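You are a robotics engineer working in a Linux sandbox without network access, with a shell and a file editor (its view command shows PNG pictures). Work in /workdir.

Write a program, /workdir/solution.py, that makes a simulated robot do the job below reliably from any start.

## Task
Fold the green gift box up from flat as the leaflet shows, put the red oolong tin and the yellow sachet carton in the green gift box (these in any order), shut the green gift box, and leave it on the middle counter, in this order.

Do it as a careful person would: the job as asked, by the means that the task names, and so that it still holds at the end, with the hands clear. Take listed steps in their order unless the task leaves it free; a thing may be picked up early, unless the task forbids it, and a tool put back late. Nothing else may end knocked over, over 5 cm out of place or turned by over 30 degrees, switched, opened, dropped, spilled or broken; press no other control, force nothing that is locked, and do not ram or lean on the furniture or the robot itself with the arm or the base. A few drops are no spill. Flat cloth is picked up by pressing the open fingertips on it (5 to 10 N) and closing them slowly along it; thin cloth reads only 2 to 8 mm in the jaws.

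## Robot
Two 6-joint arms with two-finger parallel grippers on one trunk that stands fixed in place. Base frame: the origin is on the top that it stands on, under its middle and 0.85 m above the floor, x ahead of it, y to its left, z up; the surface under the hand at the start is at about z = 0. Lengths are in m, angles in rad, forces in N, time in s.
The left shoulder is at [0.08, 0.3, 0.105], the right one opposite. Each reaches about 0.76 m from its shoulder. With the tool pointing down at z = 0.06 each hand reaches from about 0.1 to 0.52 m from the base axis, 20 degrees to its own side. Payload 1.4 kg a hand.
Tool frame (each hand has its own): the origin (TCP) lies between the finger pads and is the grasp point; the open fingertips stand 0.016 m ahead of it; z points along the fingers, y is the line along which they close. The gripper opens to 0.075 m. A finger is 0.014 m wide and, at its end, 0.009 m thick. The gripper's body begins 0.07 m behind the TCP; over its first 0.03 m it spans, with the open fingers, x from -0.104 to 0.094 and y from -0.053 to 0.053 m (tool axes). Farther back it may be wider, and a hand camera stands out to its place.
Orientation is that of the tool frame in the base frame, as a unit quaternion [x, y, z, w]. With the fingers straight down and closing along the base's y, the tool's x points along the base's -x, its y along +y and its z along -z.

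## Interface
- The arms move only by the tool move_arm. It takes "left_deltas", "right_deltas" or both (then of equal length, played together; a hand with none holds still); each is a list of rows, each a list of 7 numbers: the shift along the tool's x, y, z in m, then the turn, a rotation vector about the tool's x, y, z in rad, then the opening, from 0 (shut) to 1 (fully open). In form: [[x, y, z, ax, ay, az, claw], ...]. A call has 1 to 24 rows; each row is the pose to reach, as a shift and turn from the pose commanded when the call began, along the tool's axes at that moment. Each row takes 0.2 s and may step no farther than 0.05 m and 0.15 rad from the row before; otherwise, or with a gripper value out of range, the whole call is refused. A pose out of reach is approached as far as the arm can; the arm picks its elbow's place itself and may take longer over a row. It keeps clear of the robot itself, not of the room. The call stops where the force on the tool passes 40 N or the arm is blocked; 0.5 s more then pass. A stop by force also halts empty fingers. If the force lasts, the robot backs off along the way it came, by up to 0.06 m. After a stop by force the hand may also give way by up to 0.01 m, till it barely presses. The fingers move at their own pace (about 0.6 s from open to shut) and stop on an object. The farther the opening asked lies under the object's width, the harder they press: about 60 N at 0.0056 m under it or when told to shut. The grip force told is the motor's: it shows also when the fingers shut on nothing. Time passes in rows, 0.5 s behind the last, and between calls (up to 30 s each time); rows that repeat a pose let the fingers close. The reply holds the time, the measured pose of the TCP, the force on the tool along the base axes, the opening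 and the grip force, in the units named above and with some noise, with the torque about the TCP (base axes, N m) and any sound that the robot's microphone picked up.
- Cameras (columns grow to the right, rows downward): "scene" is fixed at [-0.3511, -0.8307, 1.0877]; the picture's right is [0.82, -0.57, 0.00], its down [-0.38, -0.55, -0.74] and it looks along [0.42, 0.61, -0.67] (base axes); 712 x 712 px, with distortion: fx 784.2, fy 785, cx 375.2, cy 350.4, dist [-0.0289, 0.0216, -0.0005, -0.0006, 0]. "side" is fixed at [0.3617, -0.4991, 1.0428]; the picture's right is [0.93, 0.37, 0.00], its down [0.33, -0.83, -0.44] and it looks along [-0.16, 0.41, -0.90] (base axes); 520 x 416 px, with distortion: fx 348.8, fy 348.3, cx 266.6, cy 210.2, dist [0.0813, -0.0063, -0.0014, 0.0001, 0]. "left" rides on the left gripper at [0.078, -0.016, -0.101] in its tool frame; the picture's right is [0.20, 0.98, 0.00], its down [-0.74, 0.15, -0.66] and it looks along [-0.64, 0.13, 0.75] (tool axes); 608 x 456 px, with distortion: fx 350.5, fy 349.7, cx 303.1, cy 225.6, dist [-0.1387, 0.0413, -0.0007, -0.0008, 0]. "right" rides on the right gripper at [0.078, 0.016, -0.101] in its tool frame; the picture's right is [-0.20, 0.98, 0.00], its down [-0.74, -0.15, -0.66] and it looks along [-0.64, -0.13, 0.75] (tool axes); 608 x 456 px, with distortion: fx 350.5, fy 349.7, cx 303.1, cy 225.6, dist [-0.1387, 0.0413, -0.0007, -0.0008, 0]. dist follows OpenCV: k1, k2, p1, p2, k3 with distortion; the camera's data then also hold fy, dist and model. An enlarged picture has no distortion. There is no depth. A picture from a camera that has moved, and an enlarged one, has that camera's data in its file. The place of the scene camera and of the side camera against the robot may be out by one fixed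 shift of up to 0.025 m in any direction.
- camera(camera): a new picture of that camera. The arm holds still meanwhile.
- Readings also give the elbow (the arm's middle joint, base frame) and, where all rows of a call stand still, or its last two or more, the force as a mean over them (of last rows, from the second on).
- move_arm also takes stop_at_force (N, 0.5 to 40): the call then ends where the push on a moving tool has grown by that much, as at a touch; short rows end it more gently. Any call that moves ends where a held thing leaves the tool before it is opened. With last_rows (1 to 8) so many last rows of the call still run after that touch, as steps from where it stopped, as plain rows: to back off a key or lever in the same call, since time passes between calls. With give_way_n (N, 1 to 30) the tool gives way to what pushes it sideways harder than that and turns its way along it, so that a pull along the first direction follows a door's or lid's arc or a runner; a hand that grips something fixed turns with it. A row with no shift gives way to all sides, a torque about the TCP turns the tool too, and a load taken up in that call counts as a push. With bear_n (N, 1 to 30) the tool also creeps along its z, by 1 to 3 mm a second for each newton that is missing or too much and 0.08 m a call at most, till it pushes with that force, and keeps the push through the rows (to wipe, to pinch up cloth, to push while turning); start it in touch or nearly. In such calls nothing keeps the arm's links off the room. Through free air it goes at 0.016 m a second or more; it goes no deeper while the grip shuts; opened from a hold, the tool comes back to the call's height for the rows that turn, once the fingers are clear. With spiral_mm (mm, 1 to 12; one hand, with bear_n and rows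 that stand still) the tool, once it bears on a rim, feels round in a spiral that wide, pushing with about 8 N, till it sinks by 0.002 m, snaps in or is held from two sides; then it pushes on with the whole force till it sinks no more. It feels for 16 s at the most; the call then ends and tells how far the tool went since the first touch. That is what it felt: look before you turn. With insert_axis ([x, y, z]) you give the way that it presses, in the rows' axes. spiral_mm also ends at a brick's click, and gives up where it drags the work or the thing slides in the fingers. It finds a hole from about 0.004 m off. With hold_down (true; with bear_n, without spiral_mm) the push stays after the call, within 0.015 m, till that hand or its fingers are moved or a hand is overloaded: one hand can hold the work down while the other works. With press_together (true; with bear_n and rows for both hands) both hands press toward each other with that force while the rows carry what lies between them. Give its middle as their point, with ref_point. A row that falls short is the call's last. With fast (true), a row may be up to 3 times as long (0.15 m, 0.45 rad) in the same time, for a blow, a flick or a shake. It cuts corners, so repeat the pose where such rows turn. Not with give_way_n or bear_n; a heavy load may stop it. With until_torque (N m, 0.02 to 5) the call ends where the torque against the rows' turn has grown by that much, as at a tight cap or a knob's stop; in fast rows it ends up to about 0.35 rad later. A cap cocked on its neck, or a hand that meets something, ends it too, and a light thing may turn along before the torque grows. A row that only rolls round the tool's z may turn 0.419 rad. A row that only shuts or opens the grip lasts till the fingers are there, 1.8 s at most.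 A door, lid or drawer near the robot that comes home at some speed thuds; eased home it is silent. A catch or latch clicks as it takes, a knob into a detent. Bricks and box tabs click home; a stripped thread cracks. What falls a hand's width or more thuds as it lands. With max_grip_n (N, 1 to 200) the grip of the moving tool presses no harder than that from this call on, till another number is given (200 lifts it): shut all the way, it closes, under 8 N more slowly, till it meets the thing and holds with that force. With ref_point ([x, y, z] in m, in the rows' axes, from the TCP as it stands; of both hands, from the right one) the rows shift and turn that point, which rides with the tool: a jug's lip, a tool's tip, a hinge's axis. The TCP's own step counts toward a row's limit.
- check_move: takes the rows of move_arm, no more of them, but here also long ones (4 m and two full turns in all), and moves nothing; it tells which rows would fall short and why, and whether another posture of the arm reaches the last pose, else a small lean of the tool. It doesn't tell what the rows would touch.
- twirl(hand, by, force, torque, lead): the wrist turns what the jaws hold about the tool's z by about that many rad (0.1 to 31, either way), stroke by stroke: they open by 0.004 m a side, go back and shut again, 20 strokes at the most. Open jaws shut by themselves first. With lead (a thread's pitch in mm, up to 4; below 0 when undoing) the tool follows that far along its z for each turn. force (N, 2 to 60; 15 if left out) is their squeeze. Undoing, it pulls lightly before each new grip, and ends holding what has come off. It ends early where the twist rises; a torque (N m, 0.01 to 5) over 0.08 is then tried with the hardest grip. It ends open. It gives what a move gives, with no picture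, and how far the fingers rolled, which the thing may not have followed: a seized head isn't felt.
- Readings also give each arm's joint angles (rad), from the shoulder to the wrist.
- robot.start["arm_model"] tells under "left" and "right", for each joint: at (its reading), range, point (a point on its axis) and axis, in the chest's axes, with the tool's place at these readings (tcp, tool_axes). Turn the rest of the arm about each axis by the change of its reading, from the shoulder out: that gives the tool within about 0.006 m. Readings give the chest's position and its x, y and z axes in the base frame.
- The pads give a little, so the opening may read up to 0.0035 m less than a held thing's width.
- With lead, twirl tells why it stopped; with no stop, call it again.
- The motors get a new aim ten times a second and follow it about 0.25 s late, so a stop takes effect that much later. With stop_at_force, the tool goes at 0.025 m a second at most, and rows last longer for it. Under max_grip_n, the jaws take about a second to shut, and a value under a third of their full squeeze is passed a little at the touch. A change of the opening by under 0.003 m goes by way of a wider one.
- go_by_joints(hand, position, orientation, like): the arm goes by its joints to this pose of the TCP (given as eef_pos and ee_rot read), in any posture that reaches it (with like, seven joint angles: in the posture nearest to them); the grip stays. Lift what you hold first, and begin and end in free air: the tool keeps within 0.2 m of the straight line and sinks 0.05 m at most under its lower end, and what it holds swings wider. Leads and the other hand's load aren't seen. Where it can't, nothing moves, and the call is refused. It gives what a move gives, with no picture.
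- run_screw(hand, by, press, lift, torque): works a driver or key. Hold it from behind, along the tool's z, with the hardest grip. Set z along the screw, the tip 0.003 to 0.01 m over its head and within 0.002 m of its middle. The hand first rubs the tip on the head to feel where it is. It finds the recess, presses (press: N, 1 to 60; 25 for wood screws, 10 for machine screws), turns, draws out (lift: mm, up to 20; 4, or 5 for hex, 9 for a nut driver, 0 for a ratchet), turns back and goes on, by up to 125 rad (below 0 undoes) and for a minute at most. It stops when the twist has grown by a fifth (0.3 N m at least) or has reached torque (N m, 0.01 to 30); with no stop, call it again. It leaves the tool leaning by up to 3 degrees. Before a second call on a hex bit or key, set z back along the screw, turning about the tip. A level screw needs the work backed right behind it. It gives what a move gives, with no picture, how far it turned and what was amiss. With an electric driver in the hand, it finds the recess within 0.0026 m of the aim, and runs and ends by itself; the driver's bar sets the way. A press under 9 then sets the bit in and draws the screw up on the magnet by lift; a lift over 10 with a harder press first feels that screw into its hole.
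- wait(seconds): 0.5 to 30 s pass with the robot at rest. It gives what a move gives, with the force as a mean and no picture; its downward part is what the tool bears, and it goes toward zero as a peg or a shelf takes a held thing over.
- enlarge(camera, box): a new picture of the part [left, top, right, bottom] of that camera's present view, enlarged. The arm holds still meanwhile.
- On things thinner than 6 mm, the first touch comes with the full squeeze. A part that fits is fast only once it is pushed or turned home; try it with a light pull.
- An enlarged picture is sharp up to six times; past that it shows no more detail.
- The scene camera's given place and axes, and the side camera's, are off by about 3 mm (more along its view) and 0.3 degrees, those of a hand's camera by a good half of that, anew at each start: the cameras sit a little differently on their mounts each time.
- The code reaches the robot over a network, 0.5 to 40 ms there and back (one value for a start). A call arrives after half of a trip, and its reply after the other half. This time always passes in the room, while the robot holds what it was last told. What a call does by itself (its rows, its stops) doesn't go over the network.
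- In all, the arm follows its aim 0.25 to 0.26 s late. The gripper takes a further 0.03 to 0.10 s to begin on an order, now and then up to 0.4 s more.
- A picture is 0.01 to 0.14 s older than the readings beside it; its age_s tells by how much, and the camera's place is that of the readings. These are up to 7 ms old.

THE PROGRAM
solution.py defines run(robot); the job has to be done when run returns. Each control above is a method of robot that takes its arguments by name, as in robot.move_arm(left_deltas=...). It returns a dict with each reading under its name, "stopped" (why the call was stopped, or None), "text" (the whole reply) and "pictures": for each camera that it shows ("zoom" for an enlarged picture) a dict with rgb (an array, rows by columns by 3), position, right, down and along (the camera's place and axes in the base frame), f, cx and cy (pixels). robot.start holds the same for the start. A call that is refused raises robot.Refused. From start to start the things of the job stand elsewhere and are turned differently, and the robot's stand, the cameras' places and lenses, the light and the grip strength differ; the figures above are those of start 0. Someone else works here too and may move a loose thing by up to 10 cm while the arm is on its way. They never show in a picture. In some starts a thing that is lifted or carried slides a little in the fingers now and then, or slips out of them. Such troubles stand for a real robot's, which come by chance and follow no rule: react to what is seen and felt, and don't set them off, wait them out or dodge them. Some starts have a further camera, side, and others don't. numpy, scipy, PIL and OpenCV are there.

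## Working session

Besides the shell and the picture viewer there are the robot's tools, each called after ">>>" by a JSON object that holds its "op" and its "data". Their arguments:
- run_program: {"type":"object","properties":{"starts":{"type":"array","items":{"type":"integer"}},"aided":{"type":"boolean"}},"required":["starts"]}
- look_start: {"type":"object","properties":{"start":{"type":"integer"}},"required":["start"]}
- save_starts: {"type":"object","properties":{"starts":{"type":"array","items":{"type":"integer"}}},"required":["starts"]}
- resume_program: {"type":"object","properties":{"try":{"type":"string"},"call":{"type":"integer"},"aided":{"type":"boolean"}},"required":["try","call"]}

Start 0 reads:
time_s: 0.0
left_eef_pos: [0.3995, 0.2963, 0.1307]
left_ee_rot: [-0.004, 1.0, -0.004, 0.004]
left_wrist_force: [-0.7, 0.0, 0.3]
left_wrist_torque: [-0.05, 0.01, 0.0]
left_gripper_width: 0.0748
left_finger_force: 0.1
left_joint angles: [0.005, 0.433, 0.0, 1.272, 1.429, 1.562, 0.014]
left_elbow: [0.1912, 0.2976, 0.3453]
right_eef_pos: [0.3991, -0.2972, 0.1307]
right_ee_rot: [0.005, 1.0, 0.004, 0.004]
right_wrist_force: [-0.2, 1.0, -0.1]
right_wrist_torque: [0.03, -0.05, -0.04]
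right_gripper_width: 0.075
right_finger_force: 0.1
right_joint angles: [0.003, 0.431, 0.0, 1.274, 1.429, 1.562, 0.014]
right_elbow: [0.1884, -0.3002, 0.348]
chest position: [0.0001, -0.0, 0.105]
chest axes: [[1.0, 0.0, 0.0], [0.0, 1.0, 0.0], [0.0, 0.0, 1.0]]
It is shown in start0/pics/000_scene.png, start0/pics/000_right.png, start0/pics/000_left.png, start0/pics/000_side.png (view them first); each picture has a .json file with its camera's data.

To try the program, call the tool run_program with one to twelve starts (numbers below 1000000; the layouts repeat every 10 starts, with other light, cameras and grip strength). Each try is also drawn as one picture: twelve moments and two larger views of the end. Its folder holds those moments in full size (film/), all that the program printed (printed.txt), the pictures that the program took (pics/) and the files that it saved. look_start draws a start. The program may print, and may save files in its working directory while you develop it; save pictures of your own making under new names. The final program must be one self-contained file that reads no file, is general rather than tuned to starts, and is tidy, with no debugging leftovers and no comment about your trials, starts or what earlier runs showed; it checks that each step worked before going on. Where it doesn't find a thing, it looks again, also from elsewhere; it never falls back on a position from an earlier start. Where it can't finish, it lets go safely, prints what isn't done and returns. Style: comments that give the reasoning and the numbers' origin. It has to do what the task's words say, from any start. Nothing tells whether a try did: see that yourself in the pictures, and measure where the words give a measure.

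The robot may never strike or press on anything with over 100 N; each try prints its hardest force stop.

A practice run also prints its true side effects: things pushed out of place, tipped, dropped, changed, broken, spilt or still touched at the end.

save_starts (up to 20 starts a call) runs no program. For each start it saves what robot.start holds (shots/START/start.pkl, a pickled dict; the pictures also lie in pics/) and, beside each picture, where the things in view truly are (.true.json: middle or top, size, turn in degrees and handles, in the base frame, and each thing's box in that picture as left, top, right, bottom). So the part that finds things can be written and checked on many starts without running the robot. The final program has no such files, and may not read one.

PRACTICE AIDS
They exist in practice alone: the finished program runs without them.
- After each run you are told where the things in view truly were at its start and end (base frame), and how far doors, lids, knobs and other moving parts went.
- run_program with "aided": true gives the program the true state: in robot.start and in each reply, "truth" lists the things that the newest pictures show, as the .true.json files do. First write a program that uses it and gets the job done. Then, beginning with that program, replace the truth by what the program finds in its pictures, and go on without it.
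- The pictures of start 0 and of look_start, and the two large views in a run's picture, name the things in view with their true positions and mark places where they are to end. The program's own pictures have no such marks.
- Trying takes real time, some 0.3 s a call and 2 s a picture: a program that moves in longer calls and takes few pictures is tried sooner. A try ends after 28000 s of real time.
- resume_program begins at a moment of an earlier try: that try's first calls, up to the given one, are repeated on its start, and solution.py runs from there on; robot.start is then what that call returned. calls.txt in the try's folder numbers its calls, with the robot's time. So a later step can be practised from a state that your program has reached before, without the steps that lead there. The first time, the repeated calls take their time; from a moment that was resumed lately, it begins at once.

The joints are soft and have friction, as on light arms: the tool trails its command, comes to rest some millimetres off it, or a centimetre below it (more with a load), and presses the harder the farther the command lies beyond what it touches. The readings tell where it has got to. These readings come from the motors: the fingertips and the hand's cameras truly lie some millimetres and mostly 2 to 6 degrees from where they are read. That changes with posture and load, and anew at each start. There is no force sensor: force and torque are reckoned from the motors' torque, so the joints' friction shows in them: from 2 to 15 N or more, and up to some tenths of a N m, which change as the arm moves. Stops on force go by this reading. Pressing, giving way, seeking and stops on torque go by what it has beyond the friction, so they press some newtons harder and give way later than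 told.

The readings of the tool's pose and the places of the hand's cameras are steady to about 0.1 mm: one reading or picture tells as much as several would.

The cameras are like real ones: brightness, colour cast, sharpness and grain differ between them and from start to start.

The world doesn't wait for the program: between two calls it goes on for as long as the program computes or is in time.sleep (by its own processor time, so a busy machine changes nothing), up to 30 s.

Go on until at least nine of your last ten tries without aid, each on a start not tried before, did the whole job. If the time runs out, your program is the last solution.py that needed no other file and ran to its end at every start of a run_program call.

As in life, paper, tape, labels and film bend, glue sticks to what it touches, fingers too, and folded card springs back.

```bash
cd /workdir; ls -laR . | head -50; cat start0/pics/*.json; nproc; free -g; python3 -V
```

```text
.:
total 16
drwxr-xr-x  4 agent agent 4096 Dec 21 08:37 .
drwxr-xr-x 22 root  root  4096 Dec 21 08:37 ..
drwxr-xr-x  2 agent agent 4096 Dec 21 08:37 pics
drwxr-xr-x  3 agent agent 4096 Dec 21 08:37 start0

./pics:
total 8
drwxr-xr-x 2 agent agent 4096 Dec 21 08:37 .
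drwxr-xr-x 4 agent agent 4096 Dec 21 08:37 ..

./start0:
total 12
drwxr-xr-x 3 agent agent 4096 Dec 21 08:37 .
drwxr-xr-x 4 agent agent 4096 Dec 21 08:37 ..
drwxr-xr-x 2 agent agent 4096 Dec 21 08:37 pics

./start0/pics:
total 1636
drwxr-xr-x 2 agent agent   4096 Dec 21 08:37 .
drwxr-xr-x 3 agent agent   4096 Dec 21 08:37 ..
-rw-r--r-- 1 agent agent    275 Jan  1  1970 000_left.json
-rw-r--r-- 1 agent agent 340545 Jan  1  1970 000_left.png
-rw-r--r-- 1 agent agent    280 Jan  1  1970 000_right.json
-rw-r--r-- 1 agent agent 299230 Jan  1  1970 000_right.png
-rw-r--r-- 1 agent agent    280 Jan  1  1970 000_scene.json
-rw-r--r-- 1 agent agent 695570 Jan  1  1970 000_scene.png
-rw-r--r-- 1 agent agent    276 Jan  1  1970 000_side.json
-rw-r--r-- 1 agent agent 306637 Jan  1  1970 000_side.png
{"position": [0.3219, 0.2798, 0.2313], "right": [-0.2115, 0.9773, -0.011], "down": [0.731, 0.1657, 0.662], "along": [0.6488, 0.132, -0.7494], "f": 350.5, "cx": 303.1, "cy": 225.6, "fy": 349.7, "dist": [-0.1387, 0.0413, -0.0007, -0.0008, 0], "model": "radial", "age_s": 0.047}{"position": [0.3199, -0.2802, 0.2322], "right": [0.2126, 0.9771, 0.0099], "down": [0.7306, -0.1657, 0.6624], "along": [0.6489, -0.1335, -0.7492], "f": 350.5, "cx": 303.1, "cy": 225.6, "fy": 349.7, "dist": [-0.1387, 0.0413, -0.0007, -0.0008, 0], "model": "radial", "age_s": 0.026}{"position": [-0.3511, -0.8307, 1.0877], "right": [0.8215, -0.5702, 0.0], "down": [-0.3813, -0.5494, -0.7435], "along": [0.4239, 0.6108, -0.6688], "f": 784.2, "cx": 375.2, "cy": 350.4, "fy": 785.0, "dist": [-0.0289, 0.0216, -0.0005, -0.0006, 0], "model": "radial", "age_s": 0.076}{"position": [0.3617, -0.4991, 1.0428], "right": [0.9295, 0.3689, 0.0], "down": [0.3306, -0.8329, -0.4438], "along": [-0.1637, 0.4125, -0.8961], "f": 348.8, "cx": 266.6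, "cy": 210.2, "fy": 348.3, "dist": [0.0813, -0.0063, -0.0014, 0.0001, 0], "model": "radial", "age_s": 0.12}2
               total        used        free      shared  buff/cache   available
Mem:               3           0           3           0           0           3
Swap:              0           0           0
Python 3.13.15
```

View /workdir/start0/pics/000_scene.png

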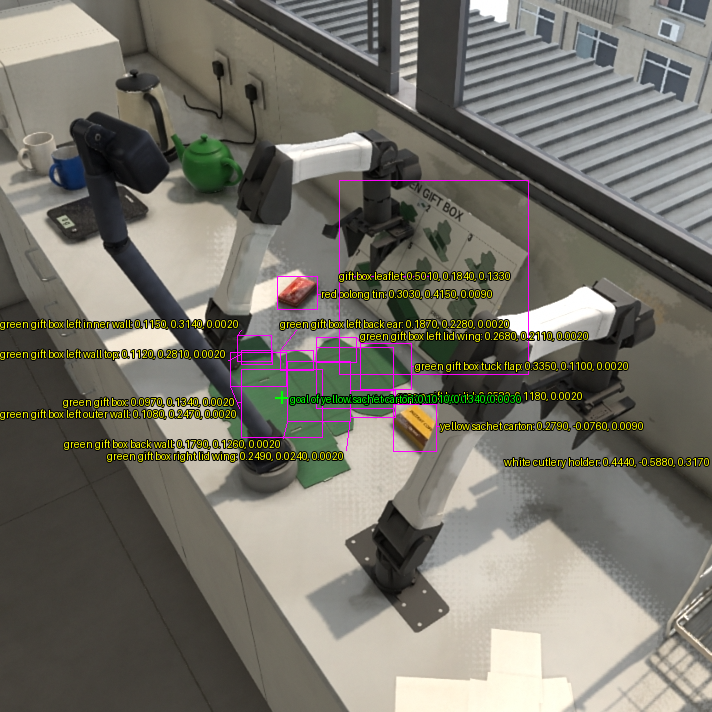

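View /workdir/start0/pics/000_side.png

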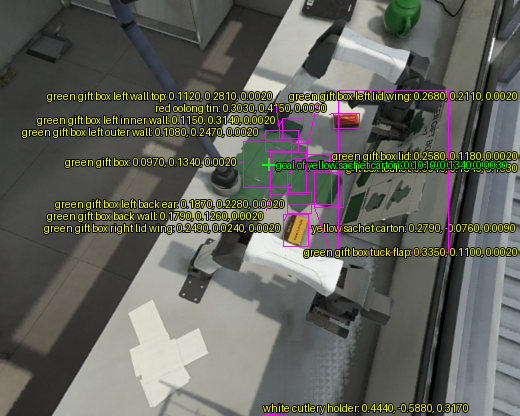

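View /workdir/start0/pics/000_left.png

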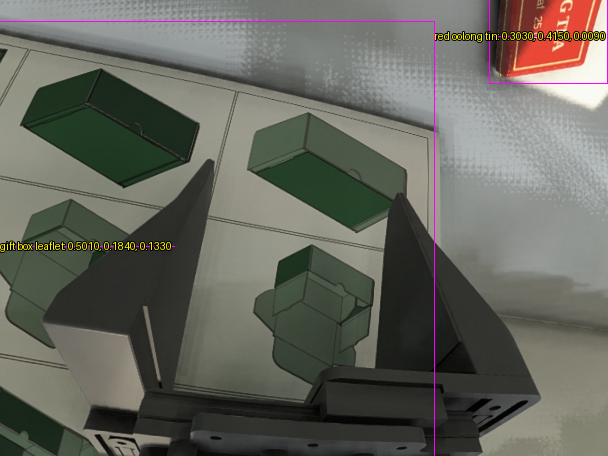

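View /workdir/start0/pics/000_right.png

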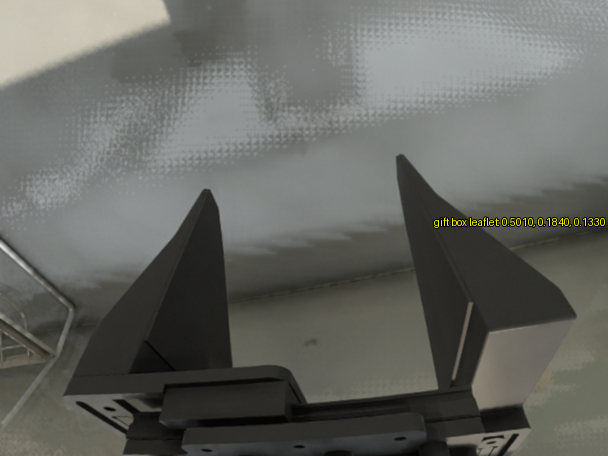

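>>> {"op": "save_starts", "data": {"starts": [0,1,2,3,4,5,6,7,8,9]}}

```text
shots/0: start.pkl, pics/000_scene.true.json, pics/000_right.true.json, pics/000_left.true.json, pics/000_side.true.json
shots/1: start.pkl, pics/000_scene.true.json, pics/000_right.true.json, pics/000_left.true.json, pics/000_side.true.json
shots/2: start.pkl, pics/000_scene.true.json, pics/000_right.true.json, pics/000_left.true.json, pics/000_side.true.json
shots/3: start.pkl, pics/000_scene.true.json, pics/000_right.true.json, pics/000_left.true.json, pics/000_side.true.json
shots/4: start.pkl, pics/000_scene.true.json, pics/000_right.true.json, pics/000_left.true.json, pics/000_side.true.json
shots/5: start.pkl, pics/000_scene.true.json, pics/000_right.true.json, pics/000_left.true.json, pics/000_side.true.json
shots/6: start.pkl, pics/000_scene.true.json, pics/000_right.true.json, pics/000_left.true.json, pics/000_side.true.json
shots/7: start.pkl, pics/000_scene.true.json, pics/000_right.true.json, pics/000_left.true.json, pics/000_side.true.json
shots/8: start.pkl, pics/000_scene.true.json, pics/000_right.true.json, pics/000_left.true.json, pics/000_side.true.json
shots/9: start.pkl, pics/000_scene.true.json, pics/000_right.true.json, pics/000_left.true.json, pics/000_side.true.json
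```

```bash
cd /workdir; ls shots/*/pics | head -40; cat shots/0/pics/000_scene.true.json; python3 -c "
import pickle
d=pickle.load(open('shots/0/start.pkl','rb'))
for k,v in d.items():
    if k!='pictures': print(k,':',v)
for k,v in d['pictures'].items():
    print(k,{a:b for a,b in v.items() if a!='rgb'})
"; pip list 2>/dev/null
```

```text
shots/0/pics:
000_left.json
000_left.png
000_left.true.json
000_right.json
000_right.png
000_right.true.json
000_scene.json
000_scene.png
000_scene.true.json
000_side.json
000_side.png
000_side.true.json

shots/1/pics:
000_left.json
000_left.png
000_left.true.json
000_right.json
000_right.png
000_right.true.json
000_scene.json
000_scene.png
000_scene.true.json
000_side.json
000_side.png
000_side.true.json

shots/2/pics:
000_left.json
000_left.png
000_left.true.json
000_right.json
000_right.png
000_right.true.json
000_scene.json
000_scene.png
000_scene.true.json
000_side.json
000_side.png
{"time_s": 0.0, "things": [{"name": "green gift box", "centre": [0.097, 0.134, 0.002], "size": [0.166, 0.103, 0.003], "yaw": -96.0, "tilt": 0, "foot_top_z": [0.0, 0.003], "box": [241, 369, 322, 437]}, {"name": "red oolong tin", "centre": [0.303, 0.415, 0.009], "size": [0.088, 0.052, 0.017], "yaw": 27.0, "tilt": 0, "foot_top_z": [0.0, 0.017], "box": [277, 276, 317, 309]}, {"name": "green gift box inside", "top": [0.101, 0.134, 0.003], "size": [0.122, 0.076], "yaw": -96.0}, {"name": "yellow sachet carton", "centre": [0.279, -0.076, 0.009], "size": [0.094, 0.055, 0.017], "yaw": -88.0, "tilt": 0, "foot_top_z": [0.0, 0.017], "box": [393, 404, 436, 451]}, {"name": "middle counter", "top": [0.23, 0.12, 0.0], "size": [1.04, 0.64], "yaw": -90.0}, {"name": "gift box leaflet", "centre": [0.501, 0.184, 0.133], "size": [0.42, 0.193, 0.265], "yaw": -90.0, "tilt":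 0, "foot_top_z": [0.0, 0.265], "box": [339, 180, 528, 374]}, {"name": "green gift box left lid wing", "centre": [0.268, 0.211, 0.002], "handles": [[0.28, 0.232, 0.002]], "moves": "turns", "axis": [0.99, -0.1, 0.0], "pivot": [0.264, 0.189, 0.002], "now": 0.0, "shut_open": [90.0, 0.0], "box": [316, 337, 356, 362]}, {"name": "green gift box tuck flap", "centre": [0.335, 0.11, 0.002], "handles": [[0.354, 0.108, 0.002]], "moves": "turns", "axis": [-0.1, -0.99, 0.0], "pivot": [0.308, 0.113, 0.002], "now": -0.0, "shut_open": [90.0, 0.0], "box": [360, 343, 411, 389]}, {"name": "green gift box left back ear", "centre": [0.187, 0.228, 0.002], "handles": [[0.185, 0.245, 0.002]], "moves": "turns", "axis": [0.99, -0.1, 0.0], "pivot": [0.187, 0.205, 0.002], "now": 0.0, "shut_open": [90.0, 0.0], "box": [280, 350, 313, 370]}, {"name": "green gift box lid", "centre": [0.258, 0.118, 0.002], "moves": "turns", "axis": [-0.1, -0.99, 0.0], "pivot": [0.209, 0.123, 0.002], "now": -0.0, "shut_open": [90.0, 0.0], "box": [316, 347, 393, 408]}, {"name": "green gift box back wall", "centre": [0.179, 0.126, 0.002], "moves": "turns", "axis": [-0.1, -0.99, 0.0], "pivot": [0.148, 0.129, 0.002], "now": -0.0, "shut_open": [90.0, 0.0], "box": [287, 361, 350, 421]}, {"name": "green gift box left inner wall", "centre": [0.115, 0.314, 0.002], "handles": [[0.117, 0.336, 0.002]], "moves": "turns", "axis": [0.99, -0.1, 0.0], "pivot": [0.112, 0.284, 0.002], "now": -0.0, "shut_open": [90.0, 0.0], "box": [237, 335, 271, 361]}, {"name": "green gift box left wall top", "centre": [0.112, 0.281, 0.002], "moves": "turns", "axis": [0.99, -0.1, 0.0], "pivot": [0.111, 0.278, 0.002], "now": -0.0, "shut_open": [90.0, 0.0], "box": [241, 350, 272, 364]}, {"name": "green gift box left outer wall", "centre": [0.108, 0.247, 0.002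], "moves": "turns", "axis": [0.99, -0.1, 0.0], "pivot": [0.105, 0.217, 0.002], "now": -0.0, "shut_open": [90.0, 0.0], "box": [230, 352, 286, 386]}, {"name": "green gift box right lid wing", "centre": [0.249, 0.024, 0.002], "handles": [[0.257, 0.001, 0.002]], "moves": "turns", "axis": [-0.99, 0.1, 0.0], "pivot": [0.249, 0.046, 0.002], "now": 0.0, "shut_open": [90.0, 0.0], "box": [350, 390, 395, 417]}, {"name": "white cutlery holder", "centre": [0.444, -0.588, 0.317], "size": [0.064, 0.148, 0.128], "yaw": -88.0, "tilt": 2, "foot_top_z": [0.252, 0.381], "box": [713, 411, 751, 511]}]}stopped : None
text : time_s: 0.0
left_eef_pos: [0.3995, 0.2963, 0.1307]
left_ee_rot: [-0.004, 1.0, -0.004, 0.004]
left_wrist_force: [-0.7, 0.0, 0.3]
left_wrist_torque: [-0.05, 0.01, 0.0]
left_gripper_width: 0.0748
left_finger_force: 0.1
left_joint angles: [0.005, 0.433, 0.0, 1.272, 1.429, 1.562, 0.014]
left_elbow: [0.1912, 0.2976, 0.3453]
right_eef_pos: [0.3991, -0.2972, 0.1307]
right_ee_rot: [0.005, 1.0, 0.004, 0.004]
right_wrist_force: [-0.2, 1.0, -0.1]
right_wrist_torque: [0.03, -0.05, -0.04]
right_gripper_width: 0.075
right_finger_force: 0.1
right_joint angles: [0.003, 0.431, 0.0, 1.274, 1.429, 1.562, 0.014]
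right_elbow: [0.1884, -0.3002, 0.348]
chest position: [0.0001, -0.0, 0.105]
chest axes: [[1.0, 0.0, 0.0], [0.0, 1.0, 0.0], [0.0, 0.0, 1.0]]
time_s : 0.0
left_eef_pos : [0.3995, 0.2963, 0.1307]
left_ee_rot : [-0.004, 1.0, -0.004, 0.004]
left_wrist_force : [-0.7, 0.0, 0.3]
left_wrist_torque : [-0.05, 0.01, 0.0]
left_gripper_width : 0.0748
left_finger_force : 0.1
left_joint angles : [0.005, 0.433, 0.0, 1.272, 1.429, 1.562, 0.014]
left_elbow : [0.1912, 0.2976, 0.3453]
right_eef_pos : [0.3991, -0.2972, 0.1307]
right_ee_rot : [0.005, 1.0, 0.004, 0.004]
right_wrist_force : [-0.2, 1.0, -0.1]
right_wrist_torque : [0.03, -0.05, -0.04]
right_gripper_width : 0.075
right_finger_force : 0.1
right_joint angles : [0.003, 0.431, 0.0, 1.274, 1.429, 1.562, 0.014]
right_elbow : [0.1884, -0.3002, 0.348]
chest position : [0.0001, -0.0, 0.105]
chest axes : [[1.0, 0.0, 0.0], [0.0, 1.0, 0.0], [0.0, 0.0, 1.0]]
arm_model : {'left': {'at': [0.00436, 0.43337, 0.0, 1.27147, 1.42873, 1.56137, 0.01361], 'range': [[-2.58309, 3.01942], [-1.53589, 2.05949], [0.0, 0.0], [0.03491, 3.05433], [-1.53589, 1.53589], [0.03491, 3.10669], [-2.05949, 2.05949]], 'point': [[0.06, 0.3, -0.0409], [0.08, 0.2999, 0.0], [0.08, 0.2999, 0.0], [0.1908, 0.2994, 0.2396], [0.4417, 0.2983, 0.2664], [0.4818, 0.2981, 0.1927], [0.4425, 0.298, 0.1571]], 'axis': [[0.0, 0.0, -1.0], [0.0044, 1.0, 0.0], [0.0, 0.0, 0.0], [0.0044, 1.0, 0.0], [0.0044, 1.0, 0.0], [1.0, -0.0044, 0.008], [-0.0079, 0.0094, 0.9999]], 'slides': [False, False, False, False, False, False, False], 'tcp': [0.3996, 0.2963, 0.0257], 'tool_axes': [[-0.9999, -0.0092, -0.0078], [-0.0091, 0.9999, -0.0095], [0.0079, -0.0094, -0.9999]]}, 'right': {'at': [0.00332, 0.43145, 0.0, 1.27322, 1.42873, 1.56294, 0.01326], 'range': [[-2.58309, 3.01942], [-1.53589, 2.05949], [0.0, 0.0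], [0.03491, 3.05433], [-1.53589, 1.53589], [0.03491, 3.10669], [-2.05949, 2.05949]], 'point': [[0.06, -0.3, -0.0409], [0.08, -0.2999, 0.0], [0.08, -0.2999, 0.0], [0.1904, -0.2995, 0.2398], [0.4412, -0.2987, 0.2666], [0.4813, -0.2986, 0.1929], [0.4421, -0.2984, 0.1573]], 'axis': [[0.0, 0.0, 1.0], [-0.0033, 1.0, 0.0], [0.0, 0.0, 0.0], [-0.0033, 1.0, 0.0], [-0.0033, 1.0, 0.0], [-1.0, -0.0033, -0.0082], [0.0081, 0.008, -0.9999]], 'slides': [False, False, False, False, False, False, False], 'tcp': [0.3992, -0.297, 0.0259], 'tool_axes': [[-0.9999, 0.0098, -0.0081], [0.0098, 0.9999, 0.008], [0.0081, 0.008, -0.9999]]}}
scene {'position': array([-0.3511, -0.8307,  1.0877]), 'right': array([ 0.8215, -0.5702,  0.    ]), 'down': array([-0.3813, -0.5494, -0.7435]), 'along': array([ 0.4239,  0.6108, -0.6688]), 'f': 784.2, 'cx': 375.2, 'cy': 350.4, 'fy': 785.0, 'dist': array([-0.0289,  0.0216, -0.0005, -0.0006,  0.    ]), 'model': 'radial', 'age_s': 0.076}
right {'position': array([ 0.3199, -0.2802,  0.2322]), 'right': array([0.2126, 0.9771, 0.0099]), 'down': array([ 0.7306, -0.1657,  0.6624]), 'along': array([ 0.6489, -0.1335, -0.7492]), 'f': 350.5, 'cx': 303.1, 'cy': 225.6, 'fy': 349.7, 'dist': array([-0.1387,  0.0413, -0.0007, -0.0008,  0.    ]), 'model': 'radial', 'age_s': 0.026}
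left {'position': array([0.3219, 0.2798, 0.2313]), 'right': array([-0.2115,  0.9773, -0.011 ]), 'down': array([0.731 , 0.1657, 0.662 ]), 'along': array([ 0.6488,  0.132 , -0.7494]), 'f': 350.5, 'cx': 303.1, 'cy': 225.6, 'fy': 349.7, 'dist': array([-0.1387,  0.0413, -0.0007, -0.0008,  0.    ]), 'model': 'radial', 'age_s': 0.047}
side {'position': array([ 0.3617, -0.4991,  1.0428]), 'right': array([0.9295, 0.3689, 0.    ]), 'down': array([ 0.3306, -0.8329, -0.4438]), 'along': array([-0.1637,  0.4125, -0.8961]), 'f': 348.8, 'cx': 266.6, 'cy': 210.2, 'fy': 348.3, 'dist': array([ 0.0813, -0.0063, -0.0014,  0.0001,  0.    ]), 'model': 'radial', 'age_s': 0.12}
```

```bash
cd /workdir; python3 - <<'E'
import json,pickle,glob
import numpy as np
from PIL import Image
for s in range(10):
    th={}
    for f in glob.glob(f'shots/{s}/pics/*.true.json'):
        for t in json.load(open(f))['things']:
            th[t['name']]=t
    d=pickle.load(open(f'shots/{s}/start.pkl','rb'))
    print('=====',s,list(d['pictures']), d['left_eef_pos'], d['right_eef_pos'], d['arm_model']['left']['point'][0], d['pictures']['scene']['position'])
    for n,t in th.items():
        if 'moves' in t: continue
        print('  ',n,t.get('centre',t.get('top')),t.get('size'),t.get('yaw'))
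ims=[Image.fromarray(pickle.load(open(f'shots/{s}/start.pkl','rb'))['pictures']['scene']['rgb']) for s in range(10)]
print([i.size for i in ims])
for k in range(0,10,4):
    W=Image.new('RGB',(1500,1500))
    for j,i in enumerate(ims[k:k+4]):
        i=i.copy(); i.thumbnail((750,750)); W.paste(i,((j%2)*750,(j//2)*750))
    W.save(f'/tmp/m{k}.png')
E
```

```text
===== 0 ['scene', 'right', 'left', 'side'] [0.3995, 0.2963, 0.1307] [0.3991, -0.2972, 0.1307] [0.06, 0.3, -0.0409] [-0.3511 -0.8307  1.0877]
   green gift box [0.097, 0.134, 0.002] [0.166, 0.103, 0.003] -96.0
   red oolong tin [0.303, 0.415, 0.009] [0.088, 0.052, 0.017] 27.0
   green gift box inside [0.101, 0.134, 0.003] [0.122, 0.076] -96.0
   yellow sachet carton [0.279, -0.076, 0.009] [0.094, 0.055, 0.017] -88.0
   middle counter [0.23, 0.12, 0.0] [1.04, 0.64] -90.0
   gift box leaflet [0.501, 0.184, 0.133] [0.42, 0.193, 0.265] -90.0
   white cutlery holder [0.444, -0.588, 0.317] [0.064, 0.148, 0.128] -88.0
===== 1 ['scene', 'right', 'left', 'side'] [0.2816, 0.4467, 0.1341] [0.3994, -0.2966, 0.1307] [0.06, 0.3, -0.0409] [-0.2191 -0.6049  0.9149]
   green gift box [0.147, 0.045, 0.002] [0.166, 0.103, 0.003] -122.0
   red oolong tin [0.187, 0.395, 0.009] [0.088, 0.052, 0.017] -172.0
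   green gift box inside [0.15, 0.043, 0.003] [0.122, 0.076] -122.0
   yellow sachet carton [0.318, -0.242, 0.009] [0.094, 0.055, 0.017] 147.0
   middle counter [0.23, 0.02, 0.0] [1.04, 0.64] -90.0
===== 2 ['scene', 'right', 'left', 'side'] [0.3996, 0.2969, 0.1307] [0.3994, -0.2969, 0.131] [0.06, 0.3, -0.0409] [-0.163  -0.6656  0.9125]
   green gift box [0.115, 0.104, 0.002] [0.166, 0.103, 0.003] -89.0
   red oolong tin [0.262, 0.338, 0.009] [0.088, 0.052, 0.017] 163.0
   green gift box inside [0.119, 0.104, 0.003] [0.122, 0.076] -89.0
   yellow sachet carton [0.218, -0.121, 0.009] [0.094, 0.055, 0.017] -13.0
   middle counter [0.23, 0.02, 0.0] [1.04, 0.64] -90.0
   gift box leaflet [0.498, 0.1, 0.133] [0.42, 0.193, 0.265] -90.0
===== 3 ['scene', 'right', 'left', 'side'] [0.3994, 0.2965, 0.1318] [0.4002, -0.2973, 0.1312] [0.06, 0.3, -0.0409] [-0.3568 -0.8906  1.0989]
   green gift box [0.133, 0.041, 0.002] [0.166, 0.103, 0.003] -84.0
   red oolong tin [0.328, 0.323, 0.009] [0.088, 0.052, 0.017] -174.0
   green gift box inside [0.137, 0.041, 0.003] [0.122, 0.076] -84.0
   yellow sachet carton [0.315, -0.208, 0.009] [0.094, 0.055, 0.017] -25.0
   middle counter [0.23, 0.02, 0.0] [1.04, 0.64] -90.0
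   gift box leaflet [0.498, 0.119, 0.133] [0.42, 0.193, 0.265] -90.0
===== 4 ['scene', 'right', 'left', 'side'] [0.3997, 0.2963, 0.1302] [0.3991, -0.2969, 0.1308] [0.06, 0.3, -0.0409] [-0.3807 -0.6999  0.7185]
   green gift box [0.108, 0.108, 0.002] [0.166, 0.103, 0.003] -92.0
   red oolong tin [0.233, 0.341, 0.009] [0.088, 0.052, 0.017] 123.0
   green gift box inside [0.112, 0.108, 0.003] [0.122, 0.076] -92.0
   yellow sachet carton [0.248, -0.098, 0.009] [0.094, 0.055, 0.017] -125.0
   middle counter [0.23, 0.02, 0.0] [1.04, 0.64] -90.0
   gift box leaflet [0.502, 0.128, 0.133] [0.42, 0.193, 0.265] -90.0
===== 5 ['scene', 'right', 'left', 'side'] [0.3972, 0.2961, 0.1312] [0.3998, -0.2968, 0.1304] [0.06, 0.3, -0.0409] [-0.2626 -1.0181  1.0099]
   green gift box [0.139, 0.029, 0.002] [0.166, 0.103, 0.003] -93.0
   red oolong tin [0.27, 0.369, 0.009] [0.088, 0.052, 0.017] 16.0
   green gift box inside [0.143, 0.029, 0.003] [0.122, 0.076] -93.0
   yellow sachet carton [0.25, -0.222, 0.009] [0.094, 0.055, 0.017] -67.0
   middle counter [0.23, 0.02, 0.0] [1.04, 0.64] -90.0
   gift box leaflet [0.502, 0.092, 0.133] [0.42, 0.193, 0.265] -90.0
===== 6 ['scene', 'right', 'left', 'side'] [0.2023, 0.5172, 0.1298] [0.3988, -0.2972, 0.1308] [0.06, 0.3, -0.0409] [-0.2315 -0.3367  1.0373]
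   green gift box [0.122, 0.132, 0.002] [0.166, 0.103, 0.003] -77.0
   red oolong tin [0.328, 0.458, 0.009] [0.088, 0.052, 0.017] 105.0
   green gift box inside [0.126, 0.133, 0.003] [0.122, 0.076] -77.0
   yellow sachet carton [0.387, -0.088, 0.009] [0.094, 0.055, 0.017] 106.0
   middle counter [0.23, 0.12, 0.0] [1.04, 0.64] -90.0
   white cutlery holder [0.444, -0.588, 0.317] [0.064, 0.148, 0.128] -88.0
   folded tissue [0.117, -0.522, 0.001] None None
===== 7 ['scene', 'right', 'left', 'side'] [0.2018, 0.5175, 0.1362] [0.3989, -0.2973, 0.1308] [0.06, 0.3, -0.0409] [-0.168  -0.5363  0.9481]
   green gift box [0.096, 0.127, 0.002] [0.166, 0.103, 0.003] -88.0
   red oolong tin [0.297, 0.433, 0.009] [0.088, 0.052, 0.017] -178.0
   green gift box inside [0.1, 0.127, 0.003] [0.122, 0.076] -88.0
   yellow sachet carton [0.194, -0.14, 0.009] [0.094, 0.055, 0.017] -164.0
   middle counter [0.23, 0.12, 0.0] [1.04, 0.64] -90.0
   white cutlery holder [0.444, -0.588, 0.317] [0.064, 0.148, 0.128] -88.0
   folded tissue [0.117, -0.522, 0.001] None None
===== 8 ['scene', 'right', 'left', 'side'] [0.3086, 0.2969, 0.1321] [0.3891, -0.2189, 0.1309] [0.06, 0.3, -0.0409] [-0.3063 -0.7057  0.7541]
   green gift box [0.064, 0.15, 0.002] [0.166, 0.103, 0.003] -80.0
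   red oolong tin [0.26, 0.398, 0.009] [0.088, 0.052, 0.017] 19.0
   green gift box inside [0.068, 0.15, 0.003] [0.122, 0.076] -80.0
   yellow sachet carton [0.242, -0.176, 0.009] [0.094, 0.055, 0.017] 88.0
   middle counter [0.18, 0.07, 0.0] [1.04, 0.64] -90.0
   gift box leaflet [0.451, 0.119, 0.133] [0.42, 0.193, 0.265] -91.0
===== 9 ['scene', 'right', 'left', 'side'] [0.3997, 0.297, 0.1212] [0.3998, -0.2971, 0.1301] [0.06, 0.3, -0.0409] [-0.8657 -1.0414  1.1793]
   green gift box [0.133, 0.069, 0.002] [0.166, 0.103, 0.003] -102.0
   red oolong tin [0.289, 0.321, 0.009] [0.088, 0.052, 0.017] 114.0
   green gift box inside [0.137, 0.068, 0.003] [0.122, 0.076] -102.0
   yellow sachet carton [0.372, -0.156, 0.009] [0.094, 0.055, 0.017] 23.0
   middle counter [0.23, 0.02, 0.0] [1.04, 0.64] -90.0
   gift box leaflet [0.504, 0.117, 0.133] [0.42, 0.193, 0.265] -90.0
[(712, 712), (712, 712), (712, 712), (712, 712), (712, 712), (712, 712), (712, 712), (712, 712), (712, 712), (712, 712)]
```

View /tmp/m0.png

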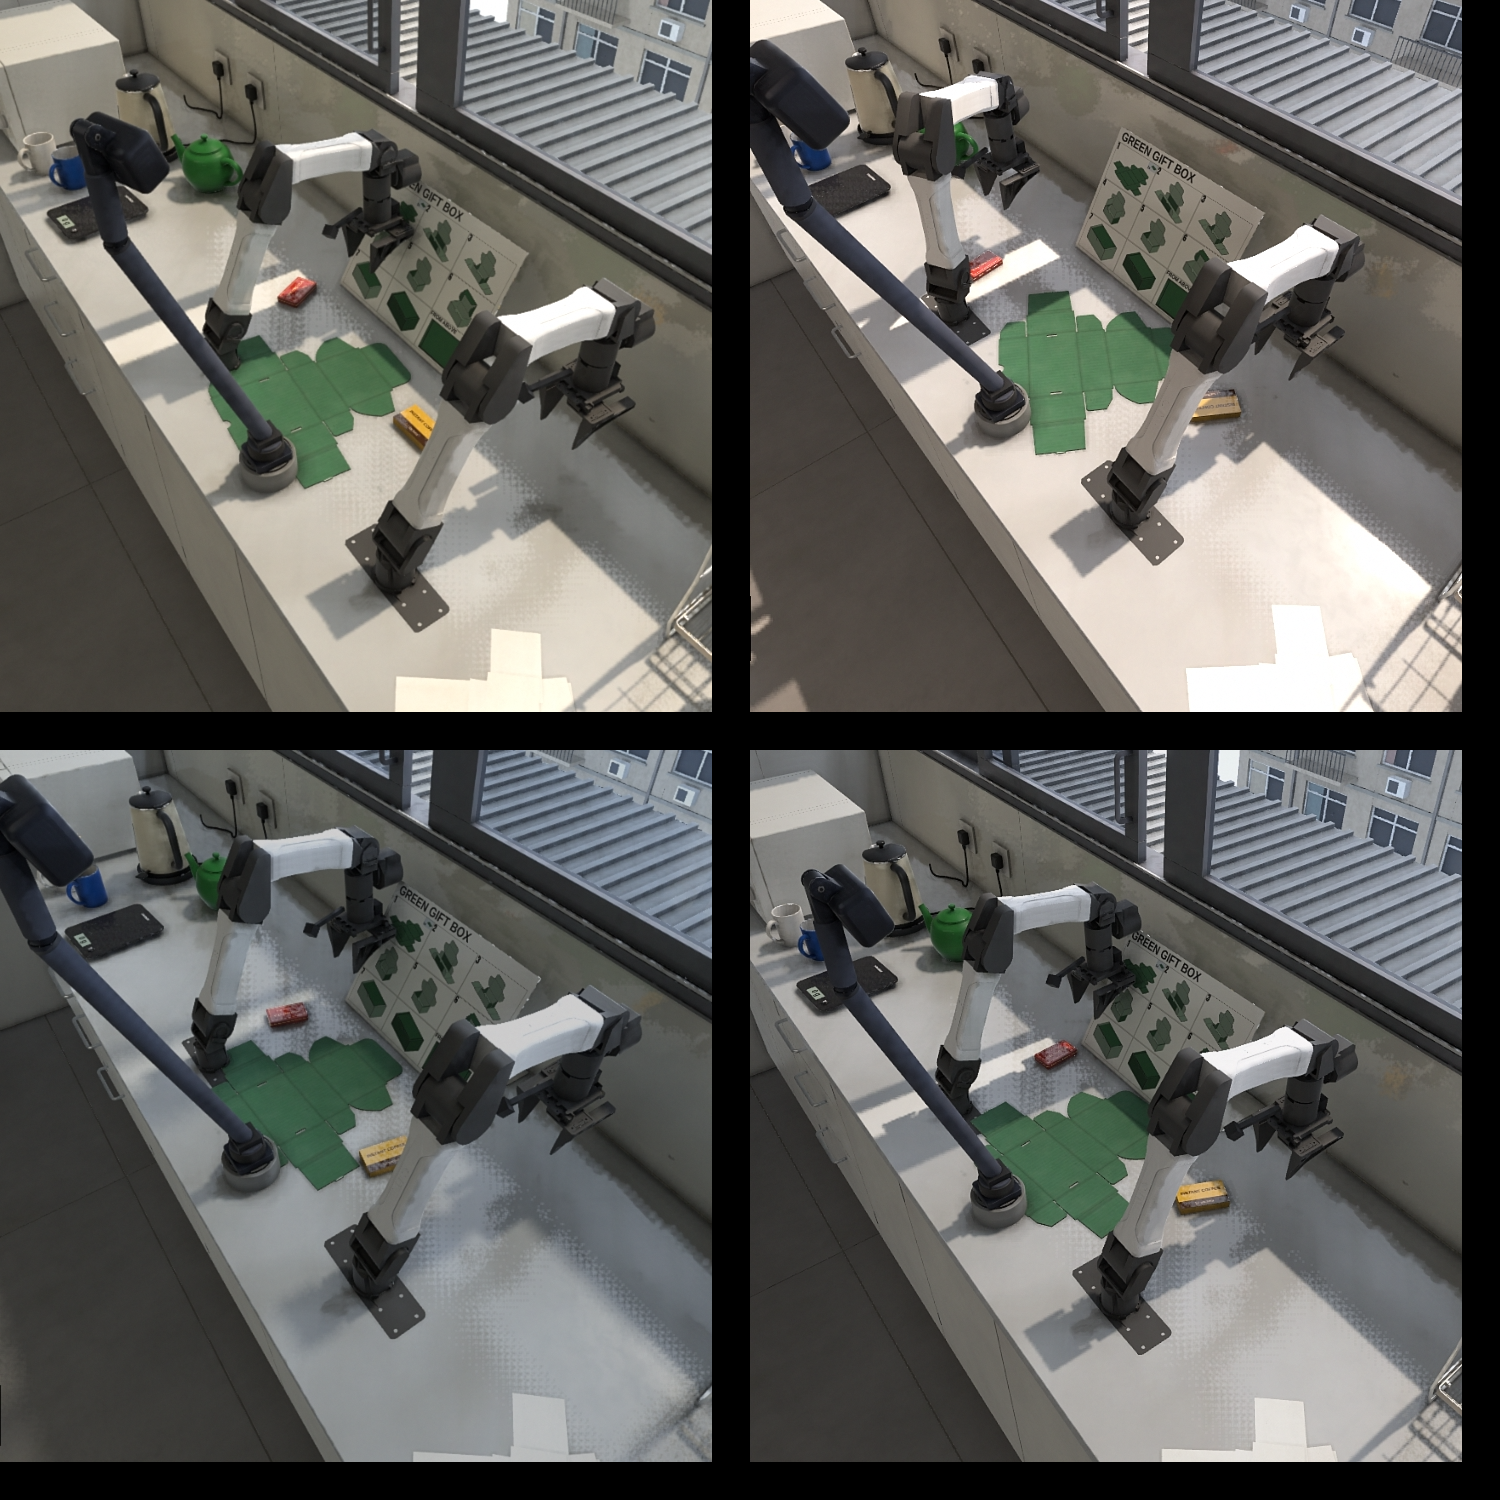

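View /tmp/m4.png

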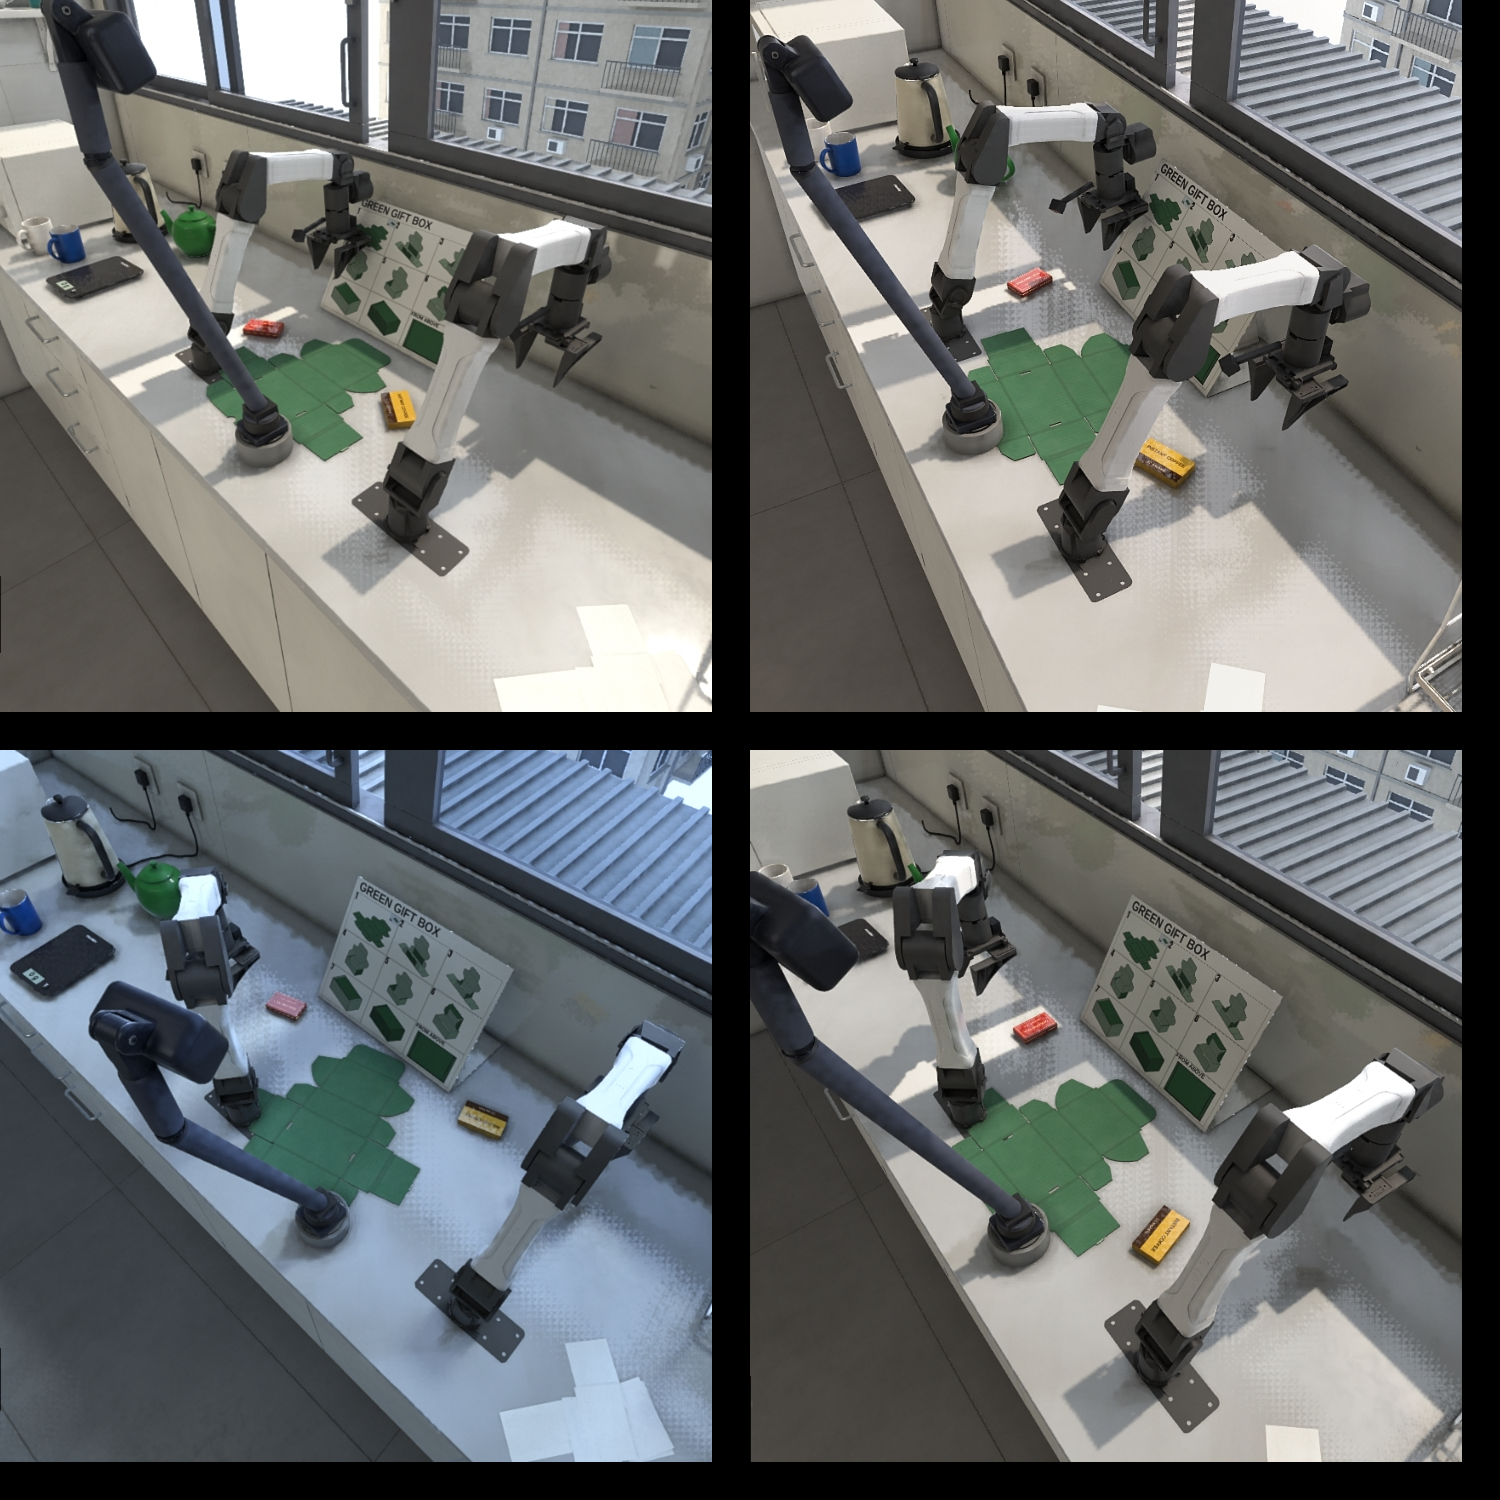

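View /tmp/m8.png

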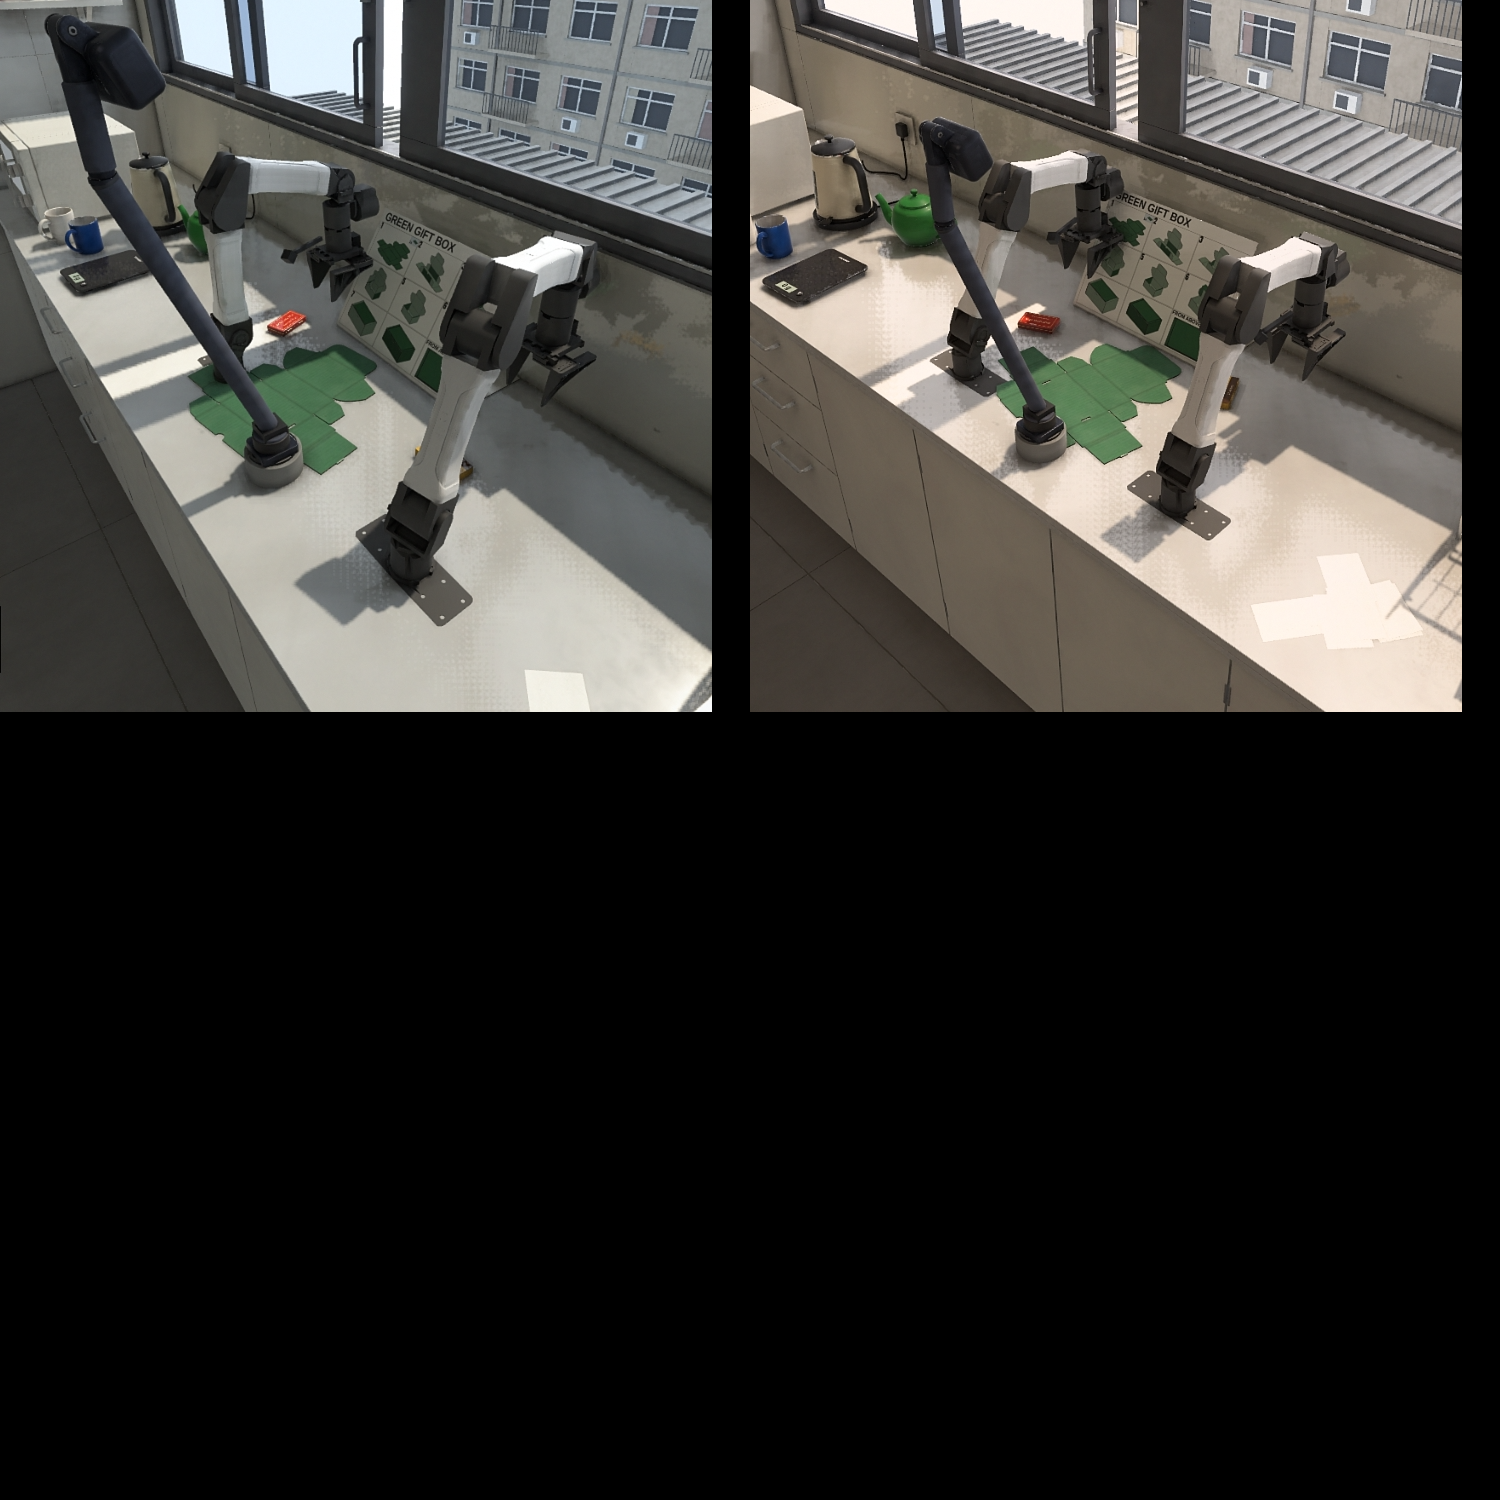

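```bash
cd /workdir; cat > solution.py <<'E'
import json
def run(robot):
    print(json.dumps(robot.start.get('truth')))
    print([m for m in dir(robot) if not m.startswith('_')])
    for b in ([310,115,520,345],[325,135,425,235],[365,165,465,265],[410,190,510,290],[315,185,415,285],[355,215,455,315],[400,235,500,335],[230,280,430,480]):
        r=robot.enlarge(camera='scene',box=b)
        print(r['text'])
    r=robot.camera(camera='side')
    print(r.keys())
E
python3 -c "
import pickle
from PIL import Image
ims=[Image.fromarray(pickle.load(open(f'shots/{s}/start.pkl','rb'))['pictures']['side']['rgb']) for s in range(10)]
W=Image.new('RGB',(520*3,416*4))
for j,i in enumerate(ims): W.paste(i,((j%3)*520,(j//3)*416))
W.save('/tmp/m0.png')
"
```

```text
(no output)
```

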